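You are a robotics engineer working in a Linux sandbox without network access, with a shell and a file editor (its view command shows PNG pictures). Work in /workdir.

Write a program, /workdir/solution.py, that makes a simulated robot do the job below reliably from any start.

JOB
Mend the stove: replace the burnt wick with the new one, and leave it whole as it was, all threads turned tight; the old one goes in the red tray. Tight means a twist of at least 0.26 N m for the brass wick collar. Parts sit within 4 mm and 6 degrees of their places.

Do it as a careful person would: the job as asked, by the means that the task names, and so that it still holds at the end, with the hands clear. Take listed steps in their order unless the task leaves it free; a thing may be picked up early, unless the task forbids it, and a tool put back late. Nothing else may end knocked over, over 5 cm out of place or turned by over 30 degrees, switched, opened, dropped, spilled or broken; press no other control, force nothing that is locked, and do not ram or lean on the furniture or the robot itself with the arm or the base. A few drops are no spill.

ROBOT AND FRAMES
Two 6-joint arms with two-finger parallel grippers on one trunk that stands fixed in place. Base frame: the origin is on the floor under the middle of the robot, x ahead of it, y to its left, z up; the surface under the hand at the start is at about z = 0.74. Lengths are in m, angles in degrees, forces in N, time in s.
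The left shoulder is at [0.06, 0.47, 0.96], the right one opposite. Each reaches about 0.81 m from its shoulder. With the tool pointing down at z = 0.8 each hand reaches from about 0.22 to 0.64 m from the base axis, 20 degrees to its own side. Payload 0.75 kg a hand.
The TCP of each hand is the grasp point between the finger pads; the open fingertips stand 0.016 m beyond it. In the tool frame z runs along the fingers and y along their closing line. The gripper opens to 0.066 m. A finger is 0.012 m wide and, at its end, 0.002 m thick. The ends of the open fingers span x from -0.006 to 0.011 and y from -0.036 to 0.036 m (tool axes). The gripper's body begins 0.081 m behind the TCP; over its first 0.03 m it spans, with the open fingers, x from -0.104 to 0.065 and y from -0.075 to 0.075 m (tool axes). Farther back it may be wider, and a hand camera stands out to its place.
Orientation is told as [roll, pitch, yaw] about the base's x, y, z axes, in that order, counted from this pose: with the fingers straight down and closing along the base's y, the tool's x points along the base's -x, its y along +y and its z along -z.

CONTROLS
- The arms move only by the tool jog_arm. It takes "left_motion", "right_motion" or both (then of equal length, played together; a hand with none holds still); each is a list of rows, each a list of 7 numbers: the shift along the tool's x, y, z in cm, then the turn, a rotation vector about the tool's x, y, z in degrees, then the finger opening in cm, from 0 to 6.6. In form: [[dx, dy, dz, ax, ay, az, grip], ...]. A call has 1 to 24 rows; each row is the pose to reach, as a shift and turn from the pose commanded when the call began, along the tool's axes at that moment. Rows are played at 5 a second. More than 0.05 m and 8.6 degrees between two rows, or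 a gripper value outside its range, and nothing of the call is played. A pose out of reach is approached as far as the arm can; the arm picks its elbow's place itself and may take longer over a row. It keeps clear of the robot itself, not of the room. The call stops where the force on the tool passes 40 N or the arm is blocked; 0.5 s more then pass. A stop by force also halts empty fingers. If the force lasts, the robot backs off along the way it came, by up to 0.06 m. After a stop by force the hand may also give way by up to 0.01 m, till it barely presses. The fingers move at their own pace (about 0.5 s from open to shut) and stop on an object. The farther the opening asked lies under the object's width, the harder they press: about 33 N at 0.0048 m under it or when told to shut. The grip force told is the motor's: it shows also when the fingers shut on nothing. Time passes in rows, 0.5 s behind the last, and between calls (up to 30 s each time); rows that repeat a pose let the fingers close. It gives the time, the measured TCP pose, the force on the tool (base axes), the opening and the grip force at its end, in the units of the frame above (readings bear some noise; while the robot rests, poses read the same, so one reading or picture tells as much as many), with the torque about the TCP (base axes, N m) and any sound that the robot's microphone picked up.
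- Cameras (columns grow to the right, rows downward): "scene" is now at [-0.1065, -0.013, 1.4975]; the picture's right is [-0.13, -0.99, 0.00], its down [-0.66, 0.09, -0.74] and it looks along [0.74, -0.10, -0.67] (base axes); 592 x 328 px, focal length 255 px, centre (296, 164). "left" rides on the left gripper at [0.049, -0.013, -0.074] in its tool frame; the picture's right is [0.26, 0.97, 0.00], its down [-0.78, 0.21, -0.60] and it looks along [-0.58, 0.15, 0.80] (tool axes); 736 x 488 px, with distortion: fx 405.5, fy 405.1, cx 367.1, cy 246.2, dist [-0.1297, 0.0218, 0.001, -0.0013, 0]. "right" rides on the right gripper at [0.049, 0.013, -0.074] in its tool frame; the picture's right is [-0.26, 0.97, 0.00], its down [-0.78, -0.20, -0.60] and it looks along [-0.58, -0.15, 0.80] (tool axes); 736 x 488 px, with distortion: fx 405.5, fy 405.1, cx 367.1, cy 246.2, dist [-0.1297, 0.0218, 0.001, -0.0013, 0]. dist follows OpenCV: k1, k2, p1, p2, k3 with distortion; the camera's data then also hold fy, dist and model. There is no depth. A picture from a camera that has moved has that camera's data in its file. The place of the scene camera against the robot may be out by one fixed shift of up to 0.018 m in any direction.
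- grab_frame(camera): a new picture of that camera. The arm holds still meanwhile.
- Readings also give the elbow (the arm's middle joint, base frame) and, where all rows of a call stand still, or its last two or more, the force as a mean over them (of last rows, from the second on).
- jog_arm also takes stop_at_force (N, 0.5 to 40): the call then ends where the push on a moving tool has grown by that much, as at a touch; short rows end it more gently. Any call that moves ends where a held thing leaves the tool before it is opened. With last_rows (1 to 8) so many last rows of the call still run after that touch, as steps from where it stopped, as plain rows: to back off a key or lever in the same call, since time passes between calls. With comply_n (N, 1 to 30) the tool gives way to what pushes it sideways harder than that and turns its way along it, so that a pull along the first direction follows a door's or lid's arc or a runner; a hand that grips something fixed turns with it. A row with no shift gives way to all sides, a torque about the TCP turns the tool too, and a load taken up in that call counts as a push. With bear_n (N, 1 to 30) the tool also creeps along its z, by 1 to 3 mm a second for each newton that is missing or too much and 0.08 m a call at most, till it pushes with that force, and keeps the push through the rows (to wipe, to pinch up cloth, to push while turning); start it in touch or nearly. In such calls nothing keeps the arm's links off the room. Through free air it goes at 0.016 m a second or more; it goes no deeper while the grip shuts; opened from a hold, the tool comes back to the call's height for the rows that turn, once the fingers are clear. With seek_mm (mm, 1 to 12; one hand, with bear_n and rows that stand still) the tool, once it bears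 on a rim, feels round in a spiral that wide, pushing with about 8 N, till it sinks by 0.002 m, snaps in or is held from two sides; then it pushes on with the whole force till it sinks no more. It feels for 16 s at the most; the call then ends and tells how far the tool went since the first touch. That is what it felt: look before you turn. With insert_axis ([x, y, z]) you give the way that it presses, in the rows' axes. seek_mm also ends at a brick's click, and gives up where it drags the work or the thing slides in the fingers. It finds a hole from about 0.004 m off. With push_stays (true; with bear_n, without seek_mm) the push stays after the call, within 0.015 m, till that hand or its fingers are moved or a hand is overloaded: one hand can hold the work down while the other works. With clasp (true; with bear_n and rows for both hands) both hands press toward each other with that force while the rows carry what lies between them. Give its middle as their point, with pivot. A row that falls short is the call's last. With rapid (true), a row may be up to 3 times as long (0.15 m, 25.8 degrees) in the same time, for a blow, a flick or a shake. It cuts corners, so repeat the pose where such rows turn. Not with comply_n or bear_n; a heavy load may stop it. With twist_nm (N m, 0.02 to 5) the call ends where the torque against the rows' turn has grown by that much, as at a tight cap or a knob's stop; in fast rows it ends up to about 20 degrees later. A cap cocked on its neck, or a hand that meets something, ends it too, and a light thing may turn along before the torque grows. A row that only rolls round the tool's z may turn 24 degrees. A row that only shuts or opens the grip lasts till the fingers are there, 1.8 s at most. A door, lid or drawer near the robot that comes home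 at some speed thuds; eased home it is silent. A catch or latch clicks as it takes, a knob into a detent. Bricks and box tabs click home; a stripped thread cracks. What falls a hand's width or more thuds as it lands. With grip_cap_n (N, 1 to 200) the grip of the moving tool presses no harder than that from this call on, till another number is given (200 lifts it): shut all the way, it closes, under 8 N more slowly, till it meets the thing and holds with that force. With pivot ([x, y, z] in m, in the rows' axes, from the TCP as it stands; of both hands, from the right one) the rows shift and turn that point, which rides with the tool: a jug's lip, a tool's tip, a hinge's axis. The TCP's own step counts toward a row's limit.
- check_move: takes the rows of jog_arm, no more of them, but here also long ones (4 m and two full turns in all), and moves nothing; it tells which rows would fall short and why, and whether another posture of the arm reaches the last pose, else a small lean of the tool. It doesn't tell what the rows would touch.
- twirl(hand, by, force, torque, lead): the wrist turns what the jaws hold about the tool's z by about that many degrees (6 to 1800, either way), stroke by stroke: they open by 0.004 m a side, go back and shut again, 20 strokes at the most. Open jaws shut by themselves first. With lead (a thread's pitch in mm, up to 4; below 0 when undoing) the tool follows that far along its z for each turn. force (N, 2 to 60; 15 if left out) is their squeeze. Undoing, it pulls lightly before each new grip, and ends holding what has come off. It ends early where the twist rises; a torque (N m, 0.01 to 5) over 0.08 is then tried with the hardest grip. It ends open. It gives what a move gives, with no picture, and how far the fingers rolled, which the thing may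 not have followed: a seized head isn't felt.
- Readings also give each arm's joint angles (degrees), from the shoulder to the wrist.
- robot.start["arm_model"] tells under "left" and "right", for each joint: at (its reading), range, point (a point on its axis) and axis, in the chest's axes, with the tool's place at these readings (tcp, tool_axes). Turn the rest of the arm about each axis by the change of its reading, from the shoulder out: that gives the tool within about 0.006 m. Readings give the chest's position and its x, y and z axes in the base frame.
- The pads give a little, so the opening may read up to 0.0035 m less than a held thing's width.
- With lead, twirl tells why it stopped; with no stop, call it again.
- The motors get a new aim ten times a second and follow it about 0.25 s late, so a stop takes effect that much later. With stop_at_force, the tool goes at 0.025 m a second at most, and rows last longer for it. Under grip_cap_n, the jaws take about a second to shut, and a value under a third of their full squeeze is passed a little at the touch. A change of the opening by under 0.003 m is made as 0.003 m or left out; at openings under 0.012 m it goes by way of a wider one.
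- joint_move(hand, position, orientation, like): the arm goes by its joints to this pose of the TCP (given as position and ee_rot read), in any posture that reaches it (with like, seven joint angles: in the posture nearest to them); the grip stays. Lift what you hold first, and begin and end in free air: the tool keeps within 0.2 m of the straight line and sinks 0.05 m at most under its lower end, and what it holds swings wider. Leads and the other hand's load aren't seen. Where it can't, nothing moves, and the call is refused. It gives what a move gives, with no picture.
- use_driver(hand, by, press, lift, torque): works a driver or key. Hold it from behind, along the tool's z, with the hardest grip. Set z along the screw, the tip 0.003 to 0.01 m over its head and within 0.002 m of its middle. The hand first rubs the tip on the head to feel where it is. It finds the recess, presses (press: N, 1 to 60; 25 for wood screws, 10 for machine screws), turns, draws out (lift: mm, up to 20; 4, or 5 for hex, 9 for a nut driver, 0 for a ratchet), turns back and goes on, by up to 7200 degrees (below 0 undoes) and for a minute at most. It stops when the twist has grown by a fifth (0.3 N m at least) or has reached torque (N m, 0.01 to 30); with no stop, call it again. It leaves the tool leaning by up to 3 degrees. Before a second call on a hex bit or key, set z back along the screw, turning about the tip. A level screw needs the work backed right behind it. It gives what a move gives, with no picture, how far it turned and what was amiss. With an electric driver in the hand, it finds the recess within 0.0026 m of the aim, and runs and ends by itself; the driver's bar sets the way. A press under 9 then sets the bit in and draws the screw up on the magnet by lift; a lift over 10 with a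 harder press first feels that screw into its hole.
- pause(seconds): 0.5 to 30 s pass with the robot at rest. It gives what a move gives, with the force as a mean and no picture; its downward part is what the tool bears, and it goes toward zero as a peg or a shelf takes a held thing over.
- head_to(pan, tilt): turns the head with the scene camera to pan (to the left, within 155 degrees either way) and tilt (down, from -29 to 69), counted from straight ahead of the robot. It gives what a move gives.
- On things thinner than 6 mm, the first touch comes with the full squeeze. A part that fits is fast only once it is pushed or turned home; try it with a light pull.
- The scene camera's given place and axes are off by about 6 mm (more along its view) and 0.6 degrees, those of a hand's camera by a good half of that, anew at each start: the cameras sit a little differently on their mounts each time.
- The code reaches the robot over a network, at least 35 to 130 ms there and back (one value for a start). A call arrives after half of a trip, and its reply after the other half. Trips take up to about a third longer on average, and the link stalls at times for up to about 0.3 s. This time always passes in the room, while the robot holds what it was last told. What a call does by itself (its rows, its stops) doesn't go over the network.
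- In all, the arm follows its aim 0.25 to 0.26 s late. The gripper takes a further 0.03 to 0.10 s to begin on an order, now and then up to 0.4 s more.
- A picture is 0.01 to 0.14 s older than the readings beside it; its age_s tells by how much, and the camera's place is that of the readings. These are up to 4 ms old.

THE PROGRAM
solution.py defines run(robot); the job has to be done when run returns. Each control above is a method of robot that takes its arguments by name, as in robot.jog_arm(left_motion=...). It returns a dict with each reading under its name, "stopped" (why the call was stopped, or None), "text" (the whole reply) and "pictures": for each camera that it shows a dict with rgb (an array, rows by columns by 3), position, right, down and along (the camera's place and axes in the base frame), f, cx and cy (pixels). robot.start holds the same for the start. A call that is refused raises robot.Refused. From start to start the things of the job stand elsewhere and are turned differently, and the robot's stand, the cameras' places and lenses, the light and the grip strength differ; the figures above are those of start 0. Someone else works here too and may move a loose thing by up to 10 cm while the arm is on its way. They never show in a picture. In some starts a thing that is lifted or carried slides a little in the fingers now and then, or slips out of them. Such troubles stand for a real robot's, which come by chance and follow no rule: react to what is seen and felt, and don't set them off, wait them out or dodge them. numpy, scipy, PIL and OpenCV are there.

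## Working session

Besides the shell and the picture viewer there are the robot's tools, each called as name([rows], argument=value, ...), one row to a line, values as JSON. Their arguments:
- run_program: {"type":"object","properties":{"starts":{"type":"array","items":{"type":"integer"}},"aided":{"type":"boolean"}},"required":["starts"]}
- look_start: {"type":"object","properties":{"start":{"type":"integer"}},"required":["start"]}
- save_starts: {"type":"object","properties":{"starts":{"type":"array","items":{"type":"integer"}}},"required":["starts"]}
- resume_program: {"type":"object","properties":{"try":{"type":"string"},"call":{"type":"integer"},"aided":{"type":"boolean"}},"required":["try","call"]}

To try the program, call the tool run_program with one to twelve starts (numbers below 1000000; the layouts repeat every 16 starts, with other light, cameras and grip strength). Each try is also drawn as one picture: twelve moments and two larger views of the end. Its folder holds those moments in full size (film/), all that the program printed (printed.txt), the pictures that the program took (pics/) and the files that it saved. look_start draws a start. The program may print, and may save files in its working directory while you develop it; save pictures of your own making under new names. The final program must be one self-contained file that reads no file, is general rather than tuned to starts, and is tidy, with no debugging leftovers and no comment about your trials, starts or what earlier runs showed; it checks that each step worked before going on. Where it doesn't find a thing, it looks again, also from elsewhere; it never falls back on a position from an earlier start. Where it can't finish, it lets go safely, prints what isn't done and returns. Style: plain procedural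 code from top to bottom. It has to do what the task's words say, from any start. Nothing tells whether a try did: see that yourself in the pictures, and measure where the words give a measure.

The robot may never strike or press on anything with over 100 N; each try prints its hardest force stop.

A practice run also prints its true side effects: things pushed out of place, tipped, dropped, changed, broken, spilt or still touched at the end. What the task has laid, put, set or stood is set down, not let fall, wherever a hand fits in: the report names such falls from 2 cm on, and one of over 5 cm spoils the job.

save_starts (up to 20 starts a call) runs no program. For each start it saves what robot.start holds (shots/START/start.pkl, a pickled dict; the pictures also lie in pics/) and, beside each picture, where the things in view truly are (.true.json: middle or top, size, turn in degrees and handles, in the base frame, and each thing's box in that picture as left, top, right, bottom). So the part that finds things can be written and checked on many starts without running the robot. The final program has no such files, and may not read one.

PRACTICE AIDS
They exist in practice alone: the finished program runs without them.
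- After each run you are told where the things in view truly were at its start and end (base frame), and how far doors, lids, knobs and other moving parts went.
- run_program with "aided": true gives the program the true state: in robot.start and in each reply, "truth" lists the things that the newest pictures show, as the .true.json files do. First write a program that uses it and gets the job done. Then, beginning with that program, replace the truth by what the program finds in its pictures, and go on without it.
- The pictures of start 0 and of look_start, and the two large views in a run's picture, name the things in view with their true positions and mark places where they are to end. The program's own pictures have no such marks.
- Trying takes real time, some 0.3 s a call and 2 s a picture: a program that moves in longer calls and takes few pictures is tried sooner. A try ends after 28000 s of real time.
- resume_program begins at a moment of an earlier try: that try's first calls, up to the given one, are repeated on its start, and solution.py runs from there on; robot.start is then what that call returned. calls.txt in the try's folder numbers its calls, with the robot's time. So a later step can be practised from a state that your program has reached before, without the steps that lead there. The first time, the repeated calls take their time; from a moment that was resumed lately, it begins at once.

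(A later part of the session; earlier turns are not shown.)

run_program(starts=[88,89,90,91,92,93,94,95,96,97,98,99])

```text
start 88: the program ran to its end; ended at 868 s after 404 calls; force stops 0; side effects: none; picture: runs/047_start88/film.png
truly, at the start (base frame, m): new wick middle [0.348, 0.071, 0.763], turned -36.0 degrees; flame spreader middle [0.55, 0.3, 0.86], turned -90.0 degrees; burner cone middle [0.55, 0.3, 0.844], turned -90.0 degrees; stove chimney middle [0.55, 0.3, 0.85], turned -90.0 degrees; stove top plate middle [0.55, 0.3, 0.902], turned -90.0 degrees; iron pan rest middle [0.55, 0.3, 0.913], turned -90.0 degrees; stove scrap top [0.552, 0.035, 0.744], turned -113.0 degrees; paraffin stove tank middle [0.539, 0.301, 0.799], turned -90.0 degrees; red tray middle [0.552, 0.035, 0.755], turned -113.0 degrees
truly, at the end (base frame, m): flame spreader middle [0.547, 0.298, 0.86], turned -93.0 degrees; burner cone middle [0.548, 0.298, 0.844], turned -95.0 degrees; stove chimney middle [0.547, 0.297, 0.85], turned -92.0 degrees; stove top plate middle [0.546, 0.298, 0.902], turned -91.0 degrees; iron pan rest middle [0.546, 0.298, 0.913], turned -92.0 degrees; burnt wick middle [0.551, 0.033, 0.767], turned -112.0 degrees; stove scrap top [0.553, 0.034, 0.744], turned -113.0 degrees; paraffin stove tank middle [0.536, 0.299, 0.799], turned -94.0 degrees
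The stove is mended.

start 89: the program ran to its end; ended at 397 s after 179 calls; force stops 0; side effects: none; picture: runs/047_start89/film.png
truly, at the start (base frame, m): new wick middle [0.398, 0.026, 0.763], turned 147.0 degrees; flame spreader middle [0.55, 0.2, 0.86], turned -90.0 degrees; burner cone middle [0.55, 0.2, 0.844], turned -90.0 degrees; stove chimney middle [0.55, 0.2, 0.85], turned -90.0 degrees; stove top plate middle [0.55, 0.2, 0.902], turned -90.0 degrees; iron pan rest middle [0.55, 0.2, 0.913], turned -90.0 degrees; stove scrap top [0.581, 0.015, 0.744], turned 88.0 degrees; paraffin stove tank middle [0.538, 0.201, 0.799], turned -90.0 degrees; red tray middle [0.581, 0.015, 0.755], turned 88.0 degrees
truly, at the end (base frame, m): new wick middle [0.398, 0.026, 0.763], turned 147.0 degrees; flame spreader middle [0.392, 0.286, 0.76], turned -90.0 degrees; burner cone middle [0.461, 0.381, 0.781], turned -74.0 degrees; stove chimney middle [0.401, 0.601, 0.794], turned -27.0 degrees; stove top plate middle [0.621, 0.68, 0.75], turned -38.0 degrees; iron pan rest middle [0.6, 0.47, 0.754], turned -45.0 degrees; brass wick collar middle [0.55, 0.2, 0.835], turned 99.0 degrees; burnt wick middle [0.551, 0.2, 0.838], turned -85.0 degrees; stove scrap top [0.581, 0.015, 0.744], turned 88.0 degrees; paraffin stove tank middle [0.539, 0.201, 0.799], turned -90.0 degrees
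Trying again: the wick collar slipped out of the fingers.
Stopped: the collar does not come loose.
Not done: taking the stove apart, putting the burnt wick in the red tray, fitting the new wick, screwing the collar tight, putting the stove together.

start 90: the program ran to its end; ended at 969 s after 458 calls; force stops 0; side effects: none; picture: runs/047_start90/film.png
truly, at the start (base frame, m): new wick middle [0.398, -0.048, 0.763], turned 166.0 degrees; flame spreader middle [0.55, 0.25, 0.86], turned -90.0 degrees; burner cone middle [0.55, 0.25, 0.844], turned -90.0 degrees; stove chimney middle [0.55, 0.25, 0.85], turned -90.0 degrees; stove top plate middle [0.55, 0.25, 0.902], turned -90.0 degrees; iron pan rest middle [0.55, 0.25, 0.913], turned -90.0 degrees; stove scrap top [0.527, -0.009, 0.744], turned -120.0 degrees; paraffin stove tank middle [0.538, 0.251, 0.799], turned -90.0 degrees; red tray middle [0.527, -0.009, 0.755], turned -120.0 degrees
truly, at the end (base frame, m): flame spreader middle [0.551, 0.251, 0.86], turned -93.0 degrees; burner cone middle [0.552, 0.253, 0.844], turned -94.0 degrees; stove chimney middle [0.552, 0.252, 0.85], turned -94.0 degrees; stove top plate middle [0.553, 0.253, 0.902], turned -94.0 degrees; iron pan rest middle [0.554, 0.252, 0.913], turned -93.0 degrees; burnt wick middle [0.53, -0.012, 0.767], turned -108.0 degrees; stove scrap top [0.528, -0.01, 0.744], turned -120.0 degrees; paraffin stove tank middle [0.541, 0.253, 0.799], turned -94.0 degrees
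Trying again: the wick collar slipped out of the fingers.
The stove is mended.

start 91: the program ran to its end; ended at 993 s after 475 calls; force stops 0; side effects: none; picture: runs/047_start91/film.png
truly, at the start (base frame, m): new wick middle [0.413, -0.036, 0.763], turned -50.0 degrees; flame spreader middle [0.55, 0.2, 0.86], turned -90.0 degrees; burner cone middle [0.55, 0.2, 0.844], turned -90.0 degrees; stove chimney middle [0.55, 0.2, 0.85], turned -90.0 degrees; stove top plate middle [0.55, 0.2, 0.902], turned -90.0 degrees; iron pan rest middle [0.55, 0.2, 0.913], turned -90.0 degrees; stove scrap top [0.583, -0.153, 0.744], turned -79.0 degrees; red tray middle [0.583, -0.153, 0.755], turned -79.0 degrees; paraffin stove tank middle [0.538, 0.201, 0.799], turned -90.0 degrees
truly, at the end (base frame, m): flame spreader middle [0.548, 0.198, 0.86], turned -92.0 degrees; burner cone middle [0.547, 0.198, 0.844], turned -89.0 degrees; stove chimney middle [0.547, 0.199, 0.85], turned -90.0 degrees; stove top plate middle [0.547, 0.199, 0.902], turned -92.0 degrees; iron pan rest middle [0.548, 0.2, 0.913], turned -91.0 degrees; burnt wick middle [0.578, -0.153, 0.767], turned -157.0 degrees; stove scrap top [0.584, -0.152, 0.744], turned -79.0 degrees; paraffin stove tank middle [0.535, 0.2, 0.799], turned -92.0 degrees
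The stove is mended.

start 92: the program ran to its end; ended at 1086 s after 511 calls; force stops 0; side effects: none; picture: runs/047_start92/film.png
truly, at the start (base frame, m): new wick middle [0.529, -0.108, 0.763], turned -30.0 degrees; flame spreader middle [0.55, 0.15, 0.86], turned -90.0 degrees; burner cone middle [0.55, 0.15, 0.844], turned -90.0 degrees; stove chimney middle [0.55, 0.15, 0.85], turned -90.0 degrees; stove top plate middle [0.55, 0.15, 0.902], turned -90.0 degrees; iron pan rest middle [0.55, 0.15, 0.913], turned -90.0 degrees; stove scrap top [0.373, -0.14, 0.744], turned 45.0 degrees; red tray middle [0.373, -0.14, 0.755], turned 45.0 degrees; paraffin stove tank middle [0.538, 0.151, 0.799], turned -90.0 degrees
truly, at the end (base frame, m): flame spreader middle [0.549, 0.152, 0.86], turned -88.0 degrees; burner cone middle [0.549, 0.153, 0.844], turned -88.0 degrees; stove chimney middle [0.549, 0.153, 0.85], turned -86.0 degrees; stove top plate middle [0.549, 0.154, 0.902], turned -85.0 degrees; iron pan rest middle [0.549, 0.153, 0.913], turned -86.0 degrees; burnt wick middle [0.373, -0.139, 0.767], turned -120.0 degrees; stove scrap top [0.374, -0.14, 0.744], turned 45.0 degrees
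The stove is mended.

start 93: the program ran to its end; ended at 899 s after 439 calls; force stops 0; side effects: none; picture: runs/047_start93/film.png
truly, at the start (base frame, m): new wick middle [0.582, 0.095, 0.763], turned 59.0 degrees; flame spreader middle [0.55, 0.25, 0.86], turned -90.0 degrees; burner cone middle [0.55, 0.25, 0.844], turned -90.0 degrees; stove chimney middle [0.55, 0.25, 0.85], turned -90.0 degrees; stove top plate middle [0.55, 0.25, 0.902], turned -90.0 degrees; iron pan rest middle [0.55, 0.25, 0.913], turned -90.0 degrees; stove scrap top [0.377, 0.055, 0.744], turned -91.0 degrees; red tray middle [0.377, 0.055, 0.755], turned -91.0 degrees; paraffin stove tank middle [0.539, 0.251, 0.799], turned -90.0 degrees
truly, at the end (base frame, m): flame spreader middle [0.545, 0.247, 0.86], turned -94.0 degrees; burner cone middle [0.544, 0.248, 0.844], turned -94.0 degrees; stove chimney middle [0.544, 0.249, 0.85], turned -93.0 degrees; stove top plate middle [0.545, 0.248, 0.902], turned -96.0 degrees; iron pan rest middle [0.544, 0.249, 0.913], turned -93.0 degrees; burnt wick middle [0.379, 0.052, 0.767], turned -124.0 degrees; stove scrap top [0.378, 0.054, 0.744], turned -91.0 degrees; paraffin stove tank middle [0.534, 0.25, 0.799], turned -94.0 degrees
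The stove is mended.

start 94: the program ran to its end; ended at 988 s after 390 calls; force stops 0; side effects: none; picture: runs/047_start94/film.png
truly, at the start (base frame, m): new wick middle [0.506, 0.081, 0.763], turned -32.0 degrees; flame spreader middle [0.55, 0.3, 0.86], turned -90.0 degrees; burner cone middle [0.55, 0.3, 0.844], turned -90.0 degrees; stove chimney middle [0.55, 0.3, 0.85], turned -90.0 degrees; stove top plate middle [0.55, 0.3, 0.902], turned -90.0 degrees; iron pan rest middle [0.55, 0.3, 0.913], turned -90.0 degrees; stove scrap top [0.351, 0.054, 0.744], turned -48.0 degrees; paraffin stove tank middle [0.538, 0.301, 0.799], turned -90.0 degrees; red tray middle [0.351, 0.054, 0.755], turned -48.0 degrees
truly, at the end (base frame, m): new wick middle [0.551, 0.3, 0.838], turned -32.0 degrees; flame spreader middle [0.493, 0.425, 0.755], turned -76.0 degrees; burner cone middle [0.424, 0.5, 0.781], turned -71.0 degrees; stove chimney middle [0.398, 0.699, 0.794], turned -24.0 degrees; stove top plate middle [0.628, 0.739, 0.75], turned -37.0 degrees; iron pan rest middle [0.579, 0.54, 0.754], turned -37.0 degrees; brass wick collar middle [0.551, 0.3, 0.829], turned -81.0 degrees; burnt wick middle [0.353, 0.051, 0.767], turned -136.0 degrees; stove scrap top [0.351, 0.054, 0.744], turned -48.0 degrees; paraffin stove tank middle [0.539, 0.301, 0.799], turned -90.0 degrees
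Trying again: the top plate slipped out of the fingers.
Trying again: the burner cone slipped out of the fingers.
Trying again: the flame spreader is not where it should be.
Trying again: the flame spreader cannot be taken from where it seems to be to its place.
Trying again: the flame spreader cannot be taken from where it seems to be to its place.
Trying again: the flame spreader cannot be taken from where it seems to be to its place.
Trying again: the flame spreader cannot be taken from where it seems to be to its place.
Trying again: the flame spreader cannot be taken from where it seems to be to its place.
Trying again: the flame spreader cannot be taken from where it seems to be to its place.
Trying again: the flame spreader cannot be taken from where it seems to be to its place.
Trying again: the flame spreader cannot be taken from where it seems to be to its place.
Trying again: the flame spreader cannot be taken from where it seems to be to its place.
Trying again: the flame spreader cannot be taken from where it seems to be to its place.
Stopped: the flame spreader could not be brought to its place.
Not done: putting the stove together.

start 95: the program ran to its end; ended at 957 s after 469 calls; force stops 0; side effects: none; picture: runs/047_start95/film.png
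truly, at the start (base frame, m): new wick middle [0.612, 0.061, 0.763], turned -50.0 degrees; flame spreader middle [0.6, 0.25, 0.86], turned -90.0 degrees; burner cone middle [0.6, 0.25, 0.844], turned -90.0 degrees; stove chimney middle [0.6, 0.25, 0.85], turned -90.0 degrees; stove top plate middle [0.6, 0.25, 0.902], turned -90.0 degrees; iron pan rest middle [0.6, 0.25, 0.913], turned -90.0 degrees; stove scrap top [0.388, 0.103, 0.744], turned 79.0 degrees; red tray middle [0.388, 0.103, 0.755], turned 79.0 degrees; paraffin stove tank middle [0.589, 0.251, 0.799], turned -90.0 degrees
truly, at the end (base frame, m): flame spreader middle [0.597, 0.248, 0.86], turned -93.0 degrees; burner cone middle [0.597, 0.249, 0.844], turned -93.0 degrees; stove chimney middle [0.597, 0.247, 0.85], turned -94.0 degrees; stove top plate middle [0.596, 0.249, 0.902], turned -94.0 degrees; iron pan rest middle [0.595, 0.249, 0.913], turned -93.0 degrees; burnt wick middle [0.388, 0.101, 0.767], turned -117.0 degrees; stove scrap top [0.39, 0.1, 0.744], turned 79.0 degrees; paraffin stove tank middle [0.585, 0.25, 0.799], turned -94.0 degrees
The stove is mended.

start 96: the program ran to its end; ended at 1056 s after 485 calls; force stops 0; side effects: none; picture: runs/047_start96/film.png
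truly, at the start (base frame, m): new wick middle [0.382, 0.047, 0.763], turned -6.0 degrees; flame spreader middle [0.55, 0.15, 0.86], turned -90.0 degrees; burner cone middle [0.55, 0.15, 0.844], turned -90.0 degrees; stove chimney middle [0.55, 0.15, 0.85], turned -90.0 degrees; stove top plate middle [0.55, 0.15, 0.902], turned -90.0 degrees; iron pan rest middle [0.55, 0.15, 0.913], turned -90.0 degrees; stove scrap top [0.544, -0.225, 0.744], turned -123.0 degrees; paraffin stove tank middle [0.539, 0.151, 0.799], turned -90.0 degrees
truly, at the end (base frame, m): flame spreader middle [0.546, 0.154, 0.86], turned -92.0 degrees; burner cone middle [0.546, 0.154, 0.844], turned -91.0 degrees; stove chimney middle [0.546, 0.155, 0.85], turned -92.0 degrees; stove top plate middle [0.548, 0.155, 0.902], turned -90.0 degrees; iron pan rest middle [0.546, 0.155, 0.913], turned -91.0 degrees; burnt wick middle [0.548, -0.224, 0.767], turned -155.0 degrees; stove scrap top [0.546, -0.224, 0.744], turned -123.0 degrees; red tray middle [0.546, -0.224, 0.755], turned -123.0 degrees
The stove is mended.

start 97: the program ran to its end; ended at 924 s after 459 calls; force stops 0; side effects: none; picture: runs/047_start97/film.png
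truly, at the start (base frame, m): new wick middle [0.537, 0.062, 0.763], turned 105.0 degrees; flame spreader middle [0.55, 0.25, 0.86], turned -90.0 degrees; burner cone middle [0.55, 0.25, 0.844], turned -90.0 degrees; stove chimney middle [0.55, 0.25, 0.85], turned -90.0 degrees; stove top plate middle [0.55, 0.25, 0.902], turned -90.0 degrees; iron pan rest middle [0.55, 0.25, 0.913], turned -90.0 degrees; stove scrap top [0.359, -0.046, 0.744], turned -51.0 degrees; red tray middle [0.359, -0.046, 0.755], turned -51.0 degrees; paraffin stove tank middle [0.538, 0.251, 0.799], turned -90.0 degrees
truly, at the end (base frame, m): flame spreader middle [0.551, 0.251, 0.86], turned -92.0 degrees; burner cone middle [0.551, 0.251, 0.844], turned -92.0 degrees; stove chimney middle [0.552, 0.25, 0.85], turned -92.0 degrees; stove top plate middle [0.552, 0.25, 0.902], turned -94.0 degrees; iron pan rest middle [0.552, 0.251, 0.913], turned -91.0 degrees; burnt wick middle [0.359, -0.046, 0.767], turned -130.0 degrees; stove scrap top [0.36, -0.048, 0.744], turned -51.0 degrees; paraffin stove tank middle [0.539, 0.252, 0.799], turned -92.0 degrees
The stove is mended.

start 98: the program ran to its end; ended at 919 s after 435 calls; force stops 0; side effects: none; picture: runs/047_start98/film.png
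truly, at the start (base frame, m): new wick middle [0.328, 0.069, 0.763], turned 120.0 degrees; flame spreader middle [0.55, 0.25, 0.86], turned -90.0 degrees; burner cone middle [0.55, 0.25, 0.844], turned -90.0 degrees; stove chimney middle [0.55, 0.25, 0.85], turned -90.0 degrees; stove top plate middle [0.55, 0.25, 0.902], turned -90.0 degrees; iron pan rest middle [0.55, 0.25, 0.913], turned -90.0 degrees; stove scrap top [0.533, 0.032, 0.744], turned 96.0 degrees; red tray middle [0.533, 0.032, 0.755], turned 96.0 degrees; paraffin stove tank middle [0.539, 0.251, 0.799], turned -90.0 degrees
truly, at the end (base frame, m): flame spreader middle [0.548, 0.25, 0.86], turned -91.0 degrees; burner cone middle [0.548, 0.25, 0.844], turned -91.0 degrees; stove chimney middle [0.547, 0.25, 0.85], turned -91.0 degrees; stove top plate middle [0.547, 0.25, 0.902], turned -92.0 degrees; iron pan rest middle [0.549, 0.25, 0.913], turned -91.0 degrees; burnt wick middle [0.534, 0.031, 0.767], turned -107.0 degrees; stove scrap top [0.533, 0.032, 0.744], turned 96.0 degrees; paraffin stove tank middle [0.537, 0.25, 0.799], turned -91.0 degrees
The stove is mended.

start 99: the program ran to its end; ended at 856 s after 408 calls; force stops 0; side effects: none; picture: runs/047_start99/film.png
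truly, at the start (base frame, m): new wick middle [0.313, 0.023, 0.763], turned 125.0 degrees; flame spreader middle [0.55, 0.2, 0.86], turned -90.0 degrees; burner cone middle [0.55, 0.2, 0.844], turned -90.0 degrees; stove chimney middle [0.55, 0.2, 0.85], turned -90.0 degrees; stove top plate middle [0.55, 0.2, 0.902], turned -90.0 degrees; iron pan rest middle [0.55, 0.2, 0.913], turned -90.0 degrees; stove scrap top [0.536, -0.007, 0.744], turned -55.0 degrees; paraffin stove tank middle [0.538, 0.201, 0.799], turned -90.0 degrees; red tray middle [0.536, -0.007, 0.755], turned -55.0 degrees
truly, at the end (base frame, m): flame spreader middle [0.543, 0.197, 0.86], turned -96.0 degrees; burner cone middle [0.545, 0.197, 0.844], turned -95.0 degrees; stove chimney middle [0.545, 0.196, 0.85], turned -97.0 degrees; stove top plate middle [0.545, 0.196, 0.902], turned -95.0 degrees; iron pan rest middle [0.546, 0.196, 0.913], turned -96.0 degrees; burnt wick middle [0.534, -0.011, 0.767], turned -108.0 degrees; stove scrap top [0.536, -0.007, 0.744], turned -55.0 degrees
The stove is mended.
```

```bash
cd /workdir && sed -n 1990,2199p solution.py; sed -n 120,180p runs/047_start89/calls.txt | cut -c1-220
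```

```text
# ---------------------------------------------------------------- the collar

WRIST_END = 160     # degrees that the wrist turns either way in a stroke
TIGHT = 0.26        # N m that the collar needs
TWIST = 0.36        # N m that it is given


def collar_height():
    """How far the collar stands above the place where its thread is home."""
    return world.collar.frame[2, 3] - world.table - world.collar.seat


def over_collar(yaw):
    collar = world.collar
    return hand_pose(apply(collar.frame, (0, 0, collar.top.height - collar.seat)), yaw)


def measure_collar(arm):
    """Measures the tank and the collar each on its own, as the collar has some play on its thread."""
    view, tank, collar = look(arm), world.tank, world.collar
    observe_standing(view, tank)
    collar.on = None
    tank_seen = observe_standing(view, tank, 0.002)
    collar.on = tank
    if not observe(view, collar, 0.002, (2, 2, 0)):
        lose(collar if tank_seen else tank, fallen=bool(tank_seen))
        raise Trouble('the collar is not where it was')
    centre_on_guide(collar)


def grip_collar(arm, wrist):
    """Takes the collar anew, with the wrist's axis on its own and the wrist turned anticlockwise by so much."""
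    collar = world.collar
    if arm.held:
        let_go(arm)
    else:
        collar.on, collar.fallen = world.tank, False
        centre_on_guide(collar)
        heading = heading_to(arm, collar.frame[:3, 3])
        go_to_rest(other_arm(arm))
        arm.opening = collar.top.opening
        travel(arm, backed(over_collar(heading), STANDOFF))
        measure_collar(arm)
        come_in(arm, over_collar(heading))
    roll(arm, wrist - arm.side * arm.aim[5])
    measure_collar(arm)
    move(arm, over_collar(bearing(-tool_at(arm, arm.aim)[:3, 0])))
    settle(arm, 0.001)
    take(arm, collar, collar.top)


def collar_is_free(arm):
    """Pulls lightly on the held collar; it stays up only if it comes without the tank."""
    start, collar, tank = tool(arm), world.collar, world.tank
    move(arm, raised(start, 0.018), step=0.004)
    collar.on, standing = None, tank.frame
    observe(look(arm), tank, (0.002, 0.002, 0.004), (0.5, 0.5, 0))
    free = tool(arm)[2, 3] - start[2, 3] - max(tank.frame[2, 3] - standing[2, 3], 0) > 0.0065
    shift_pile(tank, standing)
    collar.on = tank
    if not free:
        move(arm, start, step=0.004)
    return free


def unscrew_collar(arm):
    """Turns the collar off its thread and lifts it; the hand presses at first so that the tank stays put."""
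    for stroke in range(9):
        grip_collar(arm, -WRIST_END)
        last_turn = collar_height() > THREAD - 0.001 or stroke > 2
        if stroke == 0:
            press(arm, 10)
            roll(arm, 18, step=3)
            if abs(arm.torque[2]) > 0.4:
                raise GiveUp('the collar does not come loose')
            press(arm, 0)
        roll(arm, WRIST_END - arm.side * arm.aim[5], step=15)
        if last_turn and collar_is_free(arm):
            return lift_off(arm)
    raise GiveUp('the collar does not come off its thread')


def run_collar_down(arm):
    """Turns the collar down its thread till it meets its seat; gives the torque that friction alone showed."""
    friction = []
    for _ in range(8):
        grip_collar(arm, WRIST_END)
        height = collar_height()
        press(arm, 5)
        if not roll(arm, -2 * WRIST_END, step=14 if height > 0.0035 else 7, twist_nm=0.15):
            friction.append(arm.torque[2])
        elif height < 0.0035:
            return np.median(friction) if friction else 0.12
    raise Trouble('the collar does not run down its thread')


def tighten_collar(arm, friction):
    """Tightens the collar in small steps, pressing so that the tank stays put; grips anew where it slips."""
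    best = 0
    for count, wrist in enumerate((20, 55, 5, 40, -10)):
        grip_collar(arm, wrist)
        press(arm, 12)
        twists = [0]
        while len(twists) < 14 and twists[-1] > max(twists) - 0.12 and best < TWIST:
            roll(arm, -2)
            twists.append(arm.torque[2] - friction)
            best = max(best, min(twists[-2:]))
        roll(arm, 2)
        if best >= TWIST - 0.015 * count:
            break
    let_go(arm)
    back_out(arm)
    measure_collar(arm)
    if best < TIGHT + 0.03 or collar_height() > 0.0025:
        raise Trouble(f'the collar is not tight (it took {best:.2f} N m)')


def screw_collar_on(arm):
    for _ in range(5):
        try:
            fit_over(world.collar, world.new_wick)
            tighten_collar(arm, run_collar_down(arm))
            return measure_turn(arm, world.tank)
        except Trouble as trouble:
            print(f'Trying again: {trouble}.')
    raise GiveUp('the collar could not be turned tight')


# ---------------------------------------------------------------- the job

def get_ready():
    """Finds the things, and calibrates the arm that is nearer to the stove."""
    survey()
    rough = world.tank.frame[:3, 3].copy()
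    world.worker = nearest_arm(world.tank)
    world.far_edge = rough[0] + 0.17
    calibrate(world.worker)
    world.head_error = np.r_[(world.tank.frame[:3, 3] - rough)[:2], 0]
    for thing in (world.tray, world.new_wick):
        shift_pile(thing, pose(world.head_error) @ thing.frame)
    for part in [world.spreader, world.collar] + world.covers[1:]:
        choose_park(part)


def put_together():
    """Fits the covers; the upper ones come off again if the chimney has not stayed turned as it was on the tank."""
    w = world
    bring(w.spreader, w.tank)
    fit_over(w.cone, w.spreader)
    for _ in range(3):
        fit_over(w.chimney, w.cone)
        fit_over(w.plate, w.chimney)
        fit_over(w.rest, w.plate)
        true_up(w.rest)
        if abs(stray_turn(w.chimney)) < 5:
            return
        print('Trying again: the chimney has turned on the tank.')
        bring(w.rest)
        bring(w.plate)
    raise GiveUp('the chimney could not be turned as it was')


def mend_stove(to_do):
    """Does the job, striking each stage off the list as it is done."""
    w = world
    get_ready()
    for part in reversed([w.collar] + w.covers):
        bring(part)
    to_do.pop(0)
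    bring(w.old_wick, w.tray)
    to_do.pop(0)
    bring(w.new_wick, w.tank)
    to_do.pop(0)
    screw_collar_on(w.worker)
    to_do.pop(0)
    put_together()
    to_do.pop(0)


def stand_back(arm):
    """Leaves what the hand holds on the table, or on its thread, and gets the hand clear."""
    try:
        if arm.held and arm.held.on is None:
            put_aside(arm)
    except (Trouble, GiveUp) as trouble:
        print(f'While putting a part aside: {trouble}.')
    try:
        if arm.held and arm.held.on is None:
            move(arm, raised(tool(arm), world.table - extent(arm.held, arm.held.frame)[3]), stop_at_force=10)
        if arm.held:
            let_go(arm)
            back_out(arm)
        go_to_rest(arm)
    except (Trouble, GiveUp) as trouble:
        print(f'While standing back: {trouble}.')


def run(robot):
    vars(world).update(robot=robot, table=0.74, far_edge=0.76, head_error=np.zeros(3), parks={}, knocks=0)
    world.arms = {hand: new_arm(robot.start, hand) for hand in ('left', 'right')}
    describe_things()
    to_do = ['taking the stove apart', 'putting the burnt wick in the red tray', 'fitting the new wick',
             'screwing the collar tight', 'putting the stove together']
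    try:
        mend_stove(to_do)
    except (Trouble, GiveUp) as trouble:
        print(f'Stopped: {trouble}.')
    for arm in sorted(world.arms.values(), key=lambda arm: arm.held is None):
        stand_back(arm)
    print('Not done: ' + ', '.join(to_do) + '.' if to_do else 'The stove is mended.')
120 266.3 s jog_arm
121 267.2 s jog_arm
122 272.4 s jog_arm
123 273.3 s jog_arm
124 274.9 s jog_arm
125 278.8 s jog_arm
126 278.9 s grab_frame
127 281.3 s jog_arm
128 283.1 s jog_arm
129 284.6 s jog_arm
130 290.0 s jog_arm
131 290.9 s jog_arm
132 292.4 s jog_arm
133 296.4 s jog_arm
134 296.4 s grab_frame
135 298.8 s jog_arm
136 300.6 s jog_arm
137 302.1 s jog_arm
138 307.4 s jog_arm
139 308.4 s jog_arm
140 309.9 s jog_arm
141 313.9 s jog_arm
142 313.9 s grab_frame
143 316.4 s jog_arm
144 318.1 s jog_arm
145 319.9 s jog_arm
146 321.6 s jog_arm
147 323.4 s jog_arm
148 324.9 s jog_arm
149 330.2 s jog_arm
150 333.0 s jog_arm
151 333.0 s grab_frame
152 335.0 s jog_arm
153 336.6 s pause
154 342.0 s jog_arm
155 343.5 s jog_arm
156 343.6 s grab_frame
157 355.2 s jog_arm
158 355.2 s grab_frame
159 359.9 s jog_arm
160 359.9 s grab_frame
161 362.4 s jog_arm
162 364.1 s jog_arm
163 365.9 s jog_arm
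164 368.2 s jog_arm
165 370.0 s jog_arm
166 371.7 s jog_arm
167 373.4 s jog_arm
168 376.0 s jog_arm
169 376.0 s grab_frame
170 378.6 s jog_arm
171 380.4 s jog_arm
172 381.9 s jog_arm
173 382.9 s jog_arm
174 385.2 s jog_arm
175 386.2 s jog_arm
176 387.7 s jog_arm
177 390.2 s jog_arm
178 395.7 s jog_arm
179 397.2 s jog_arm
```

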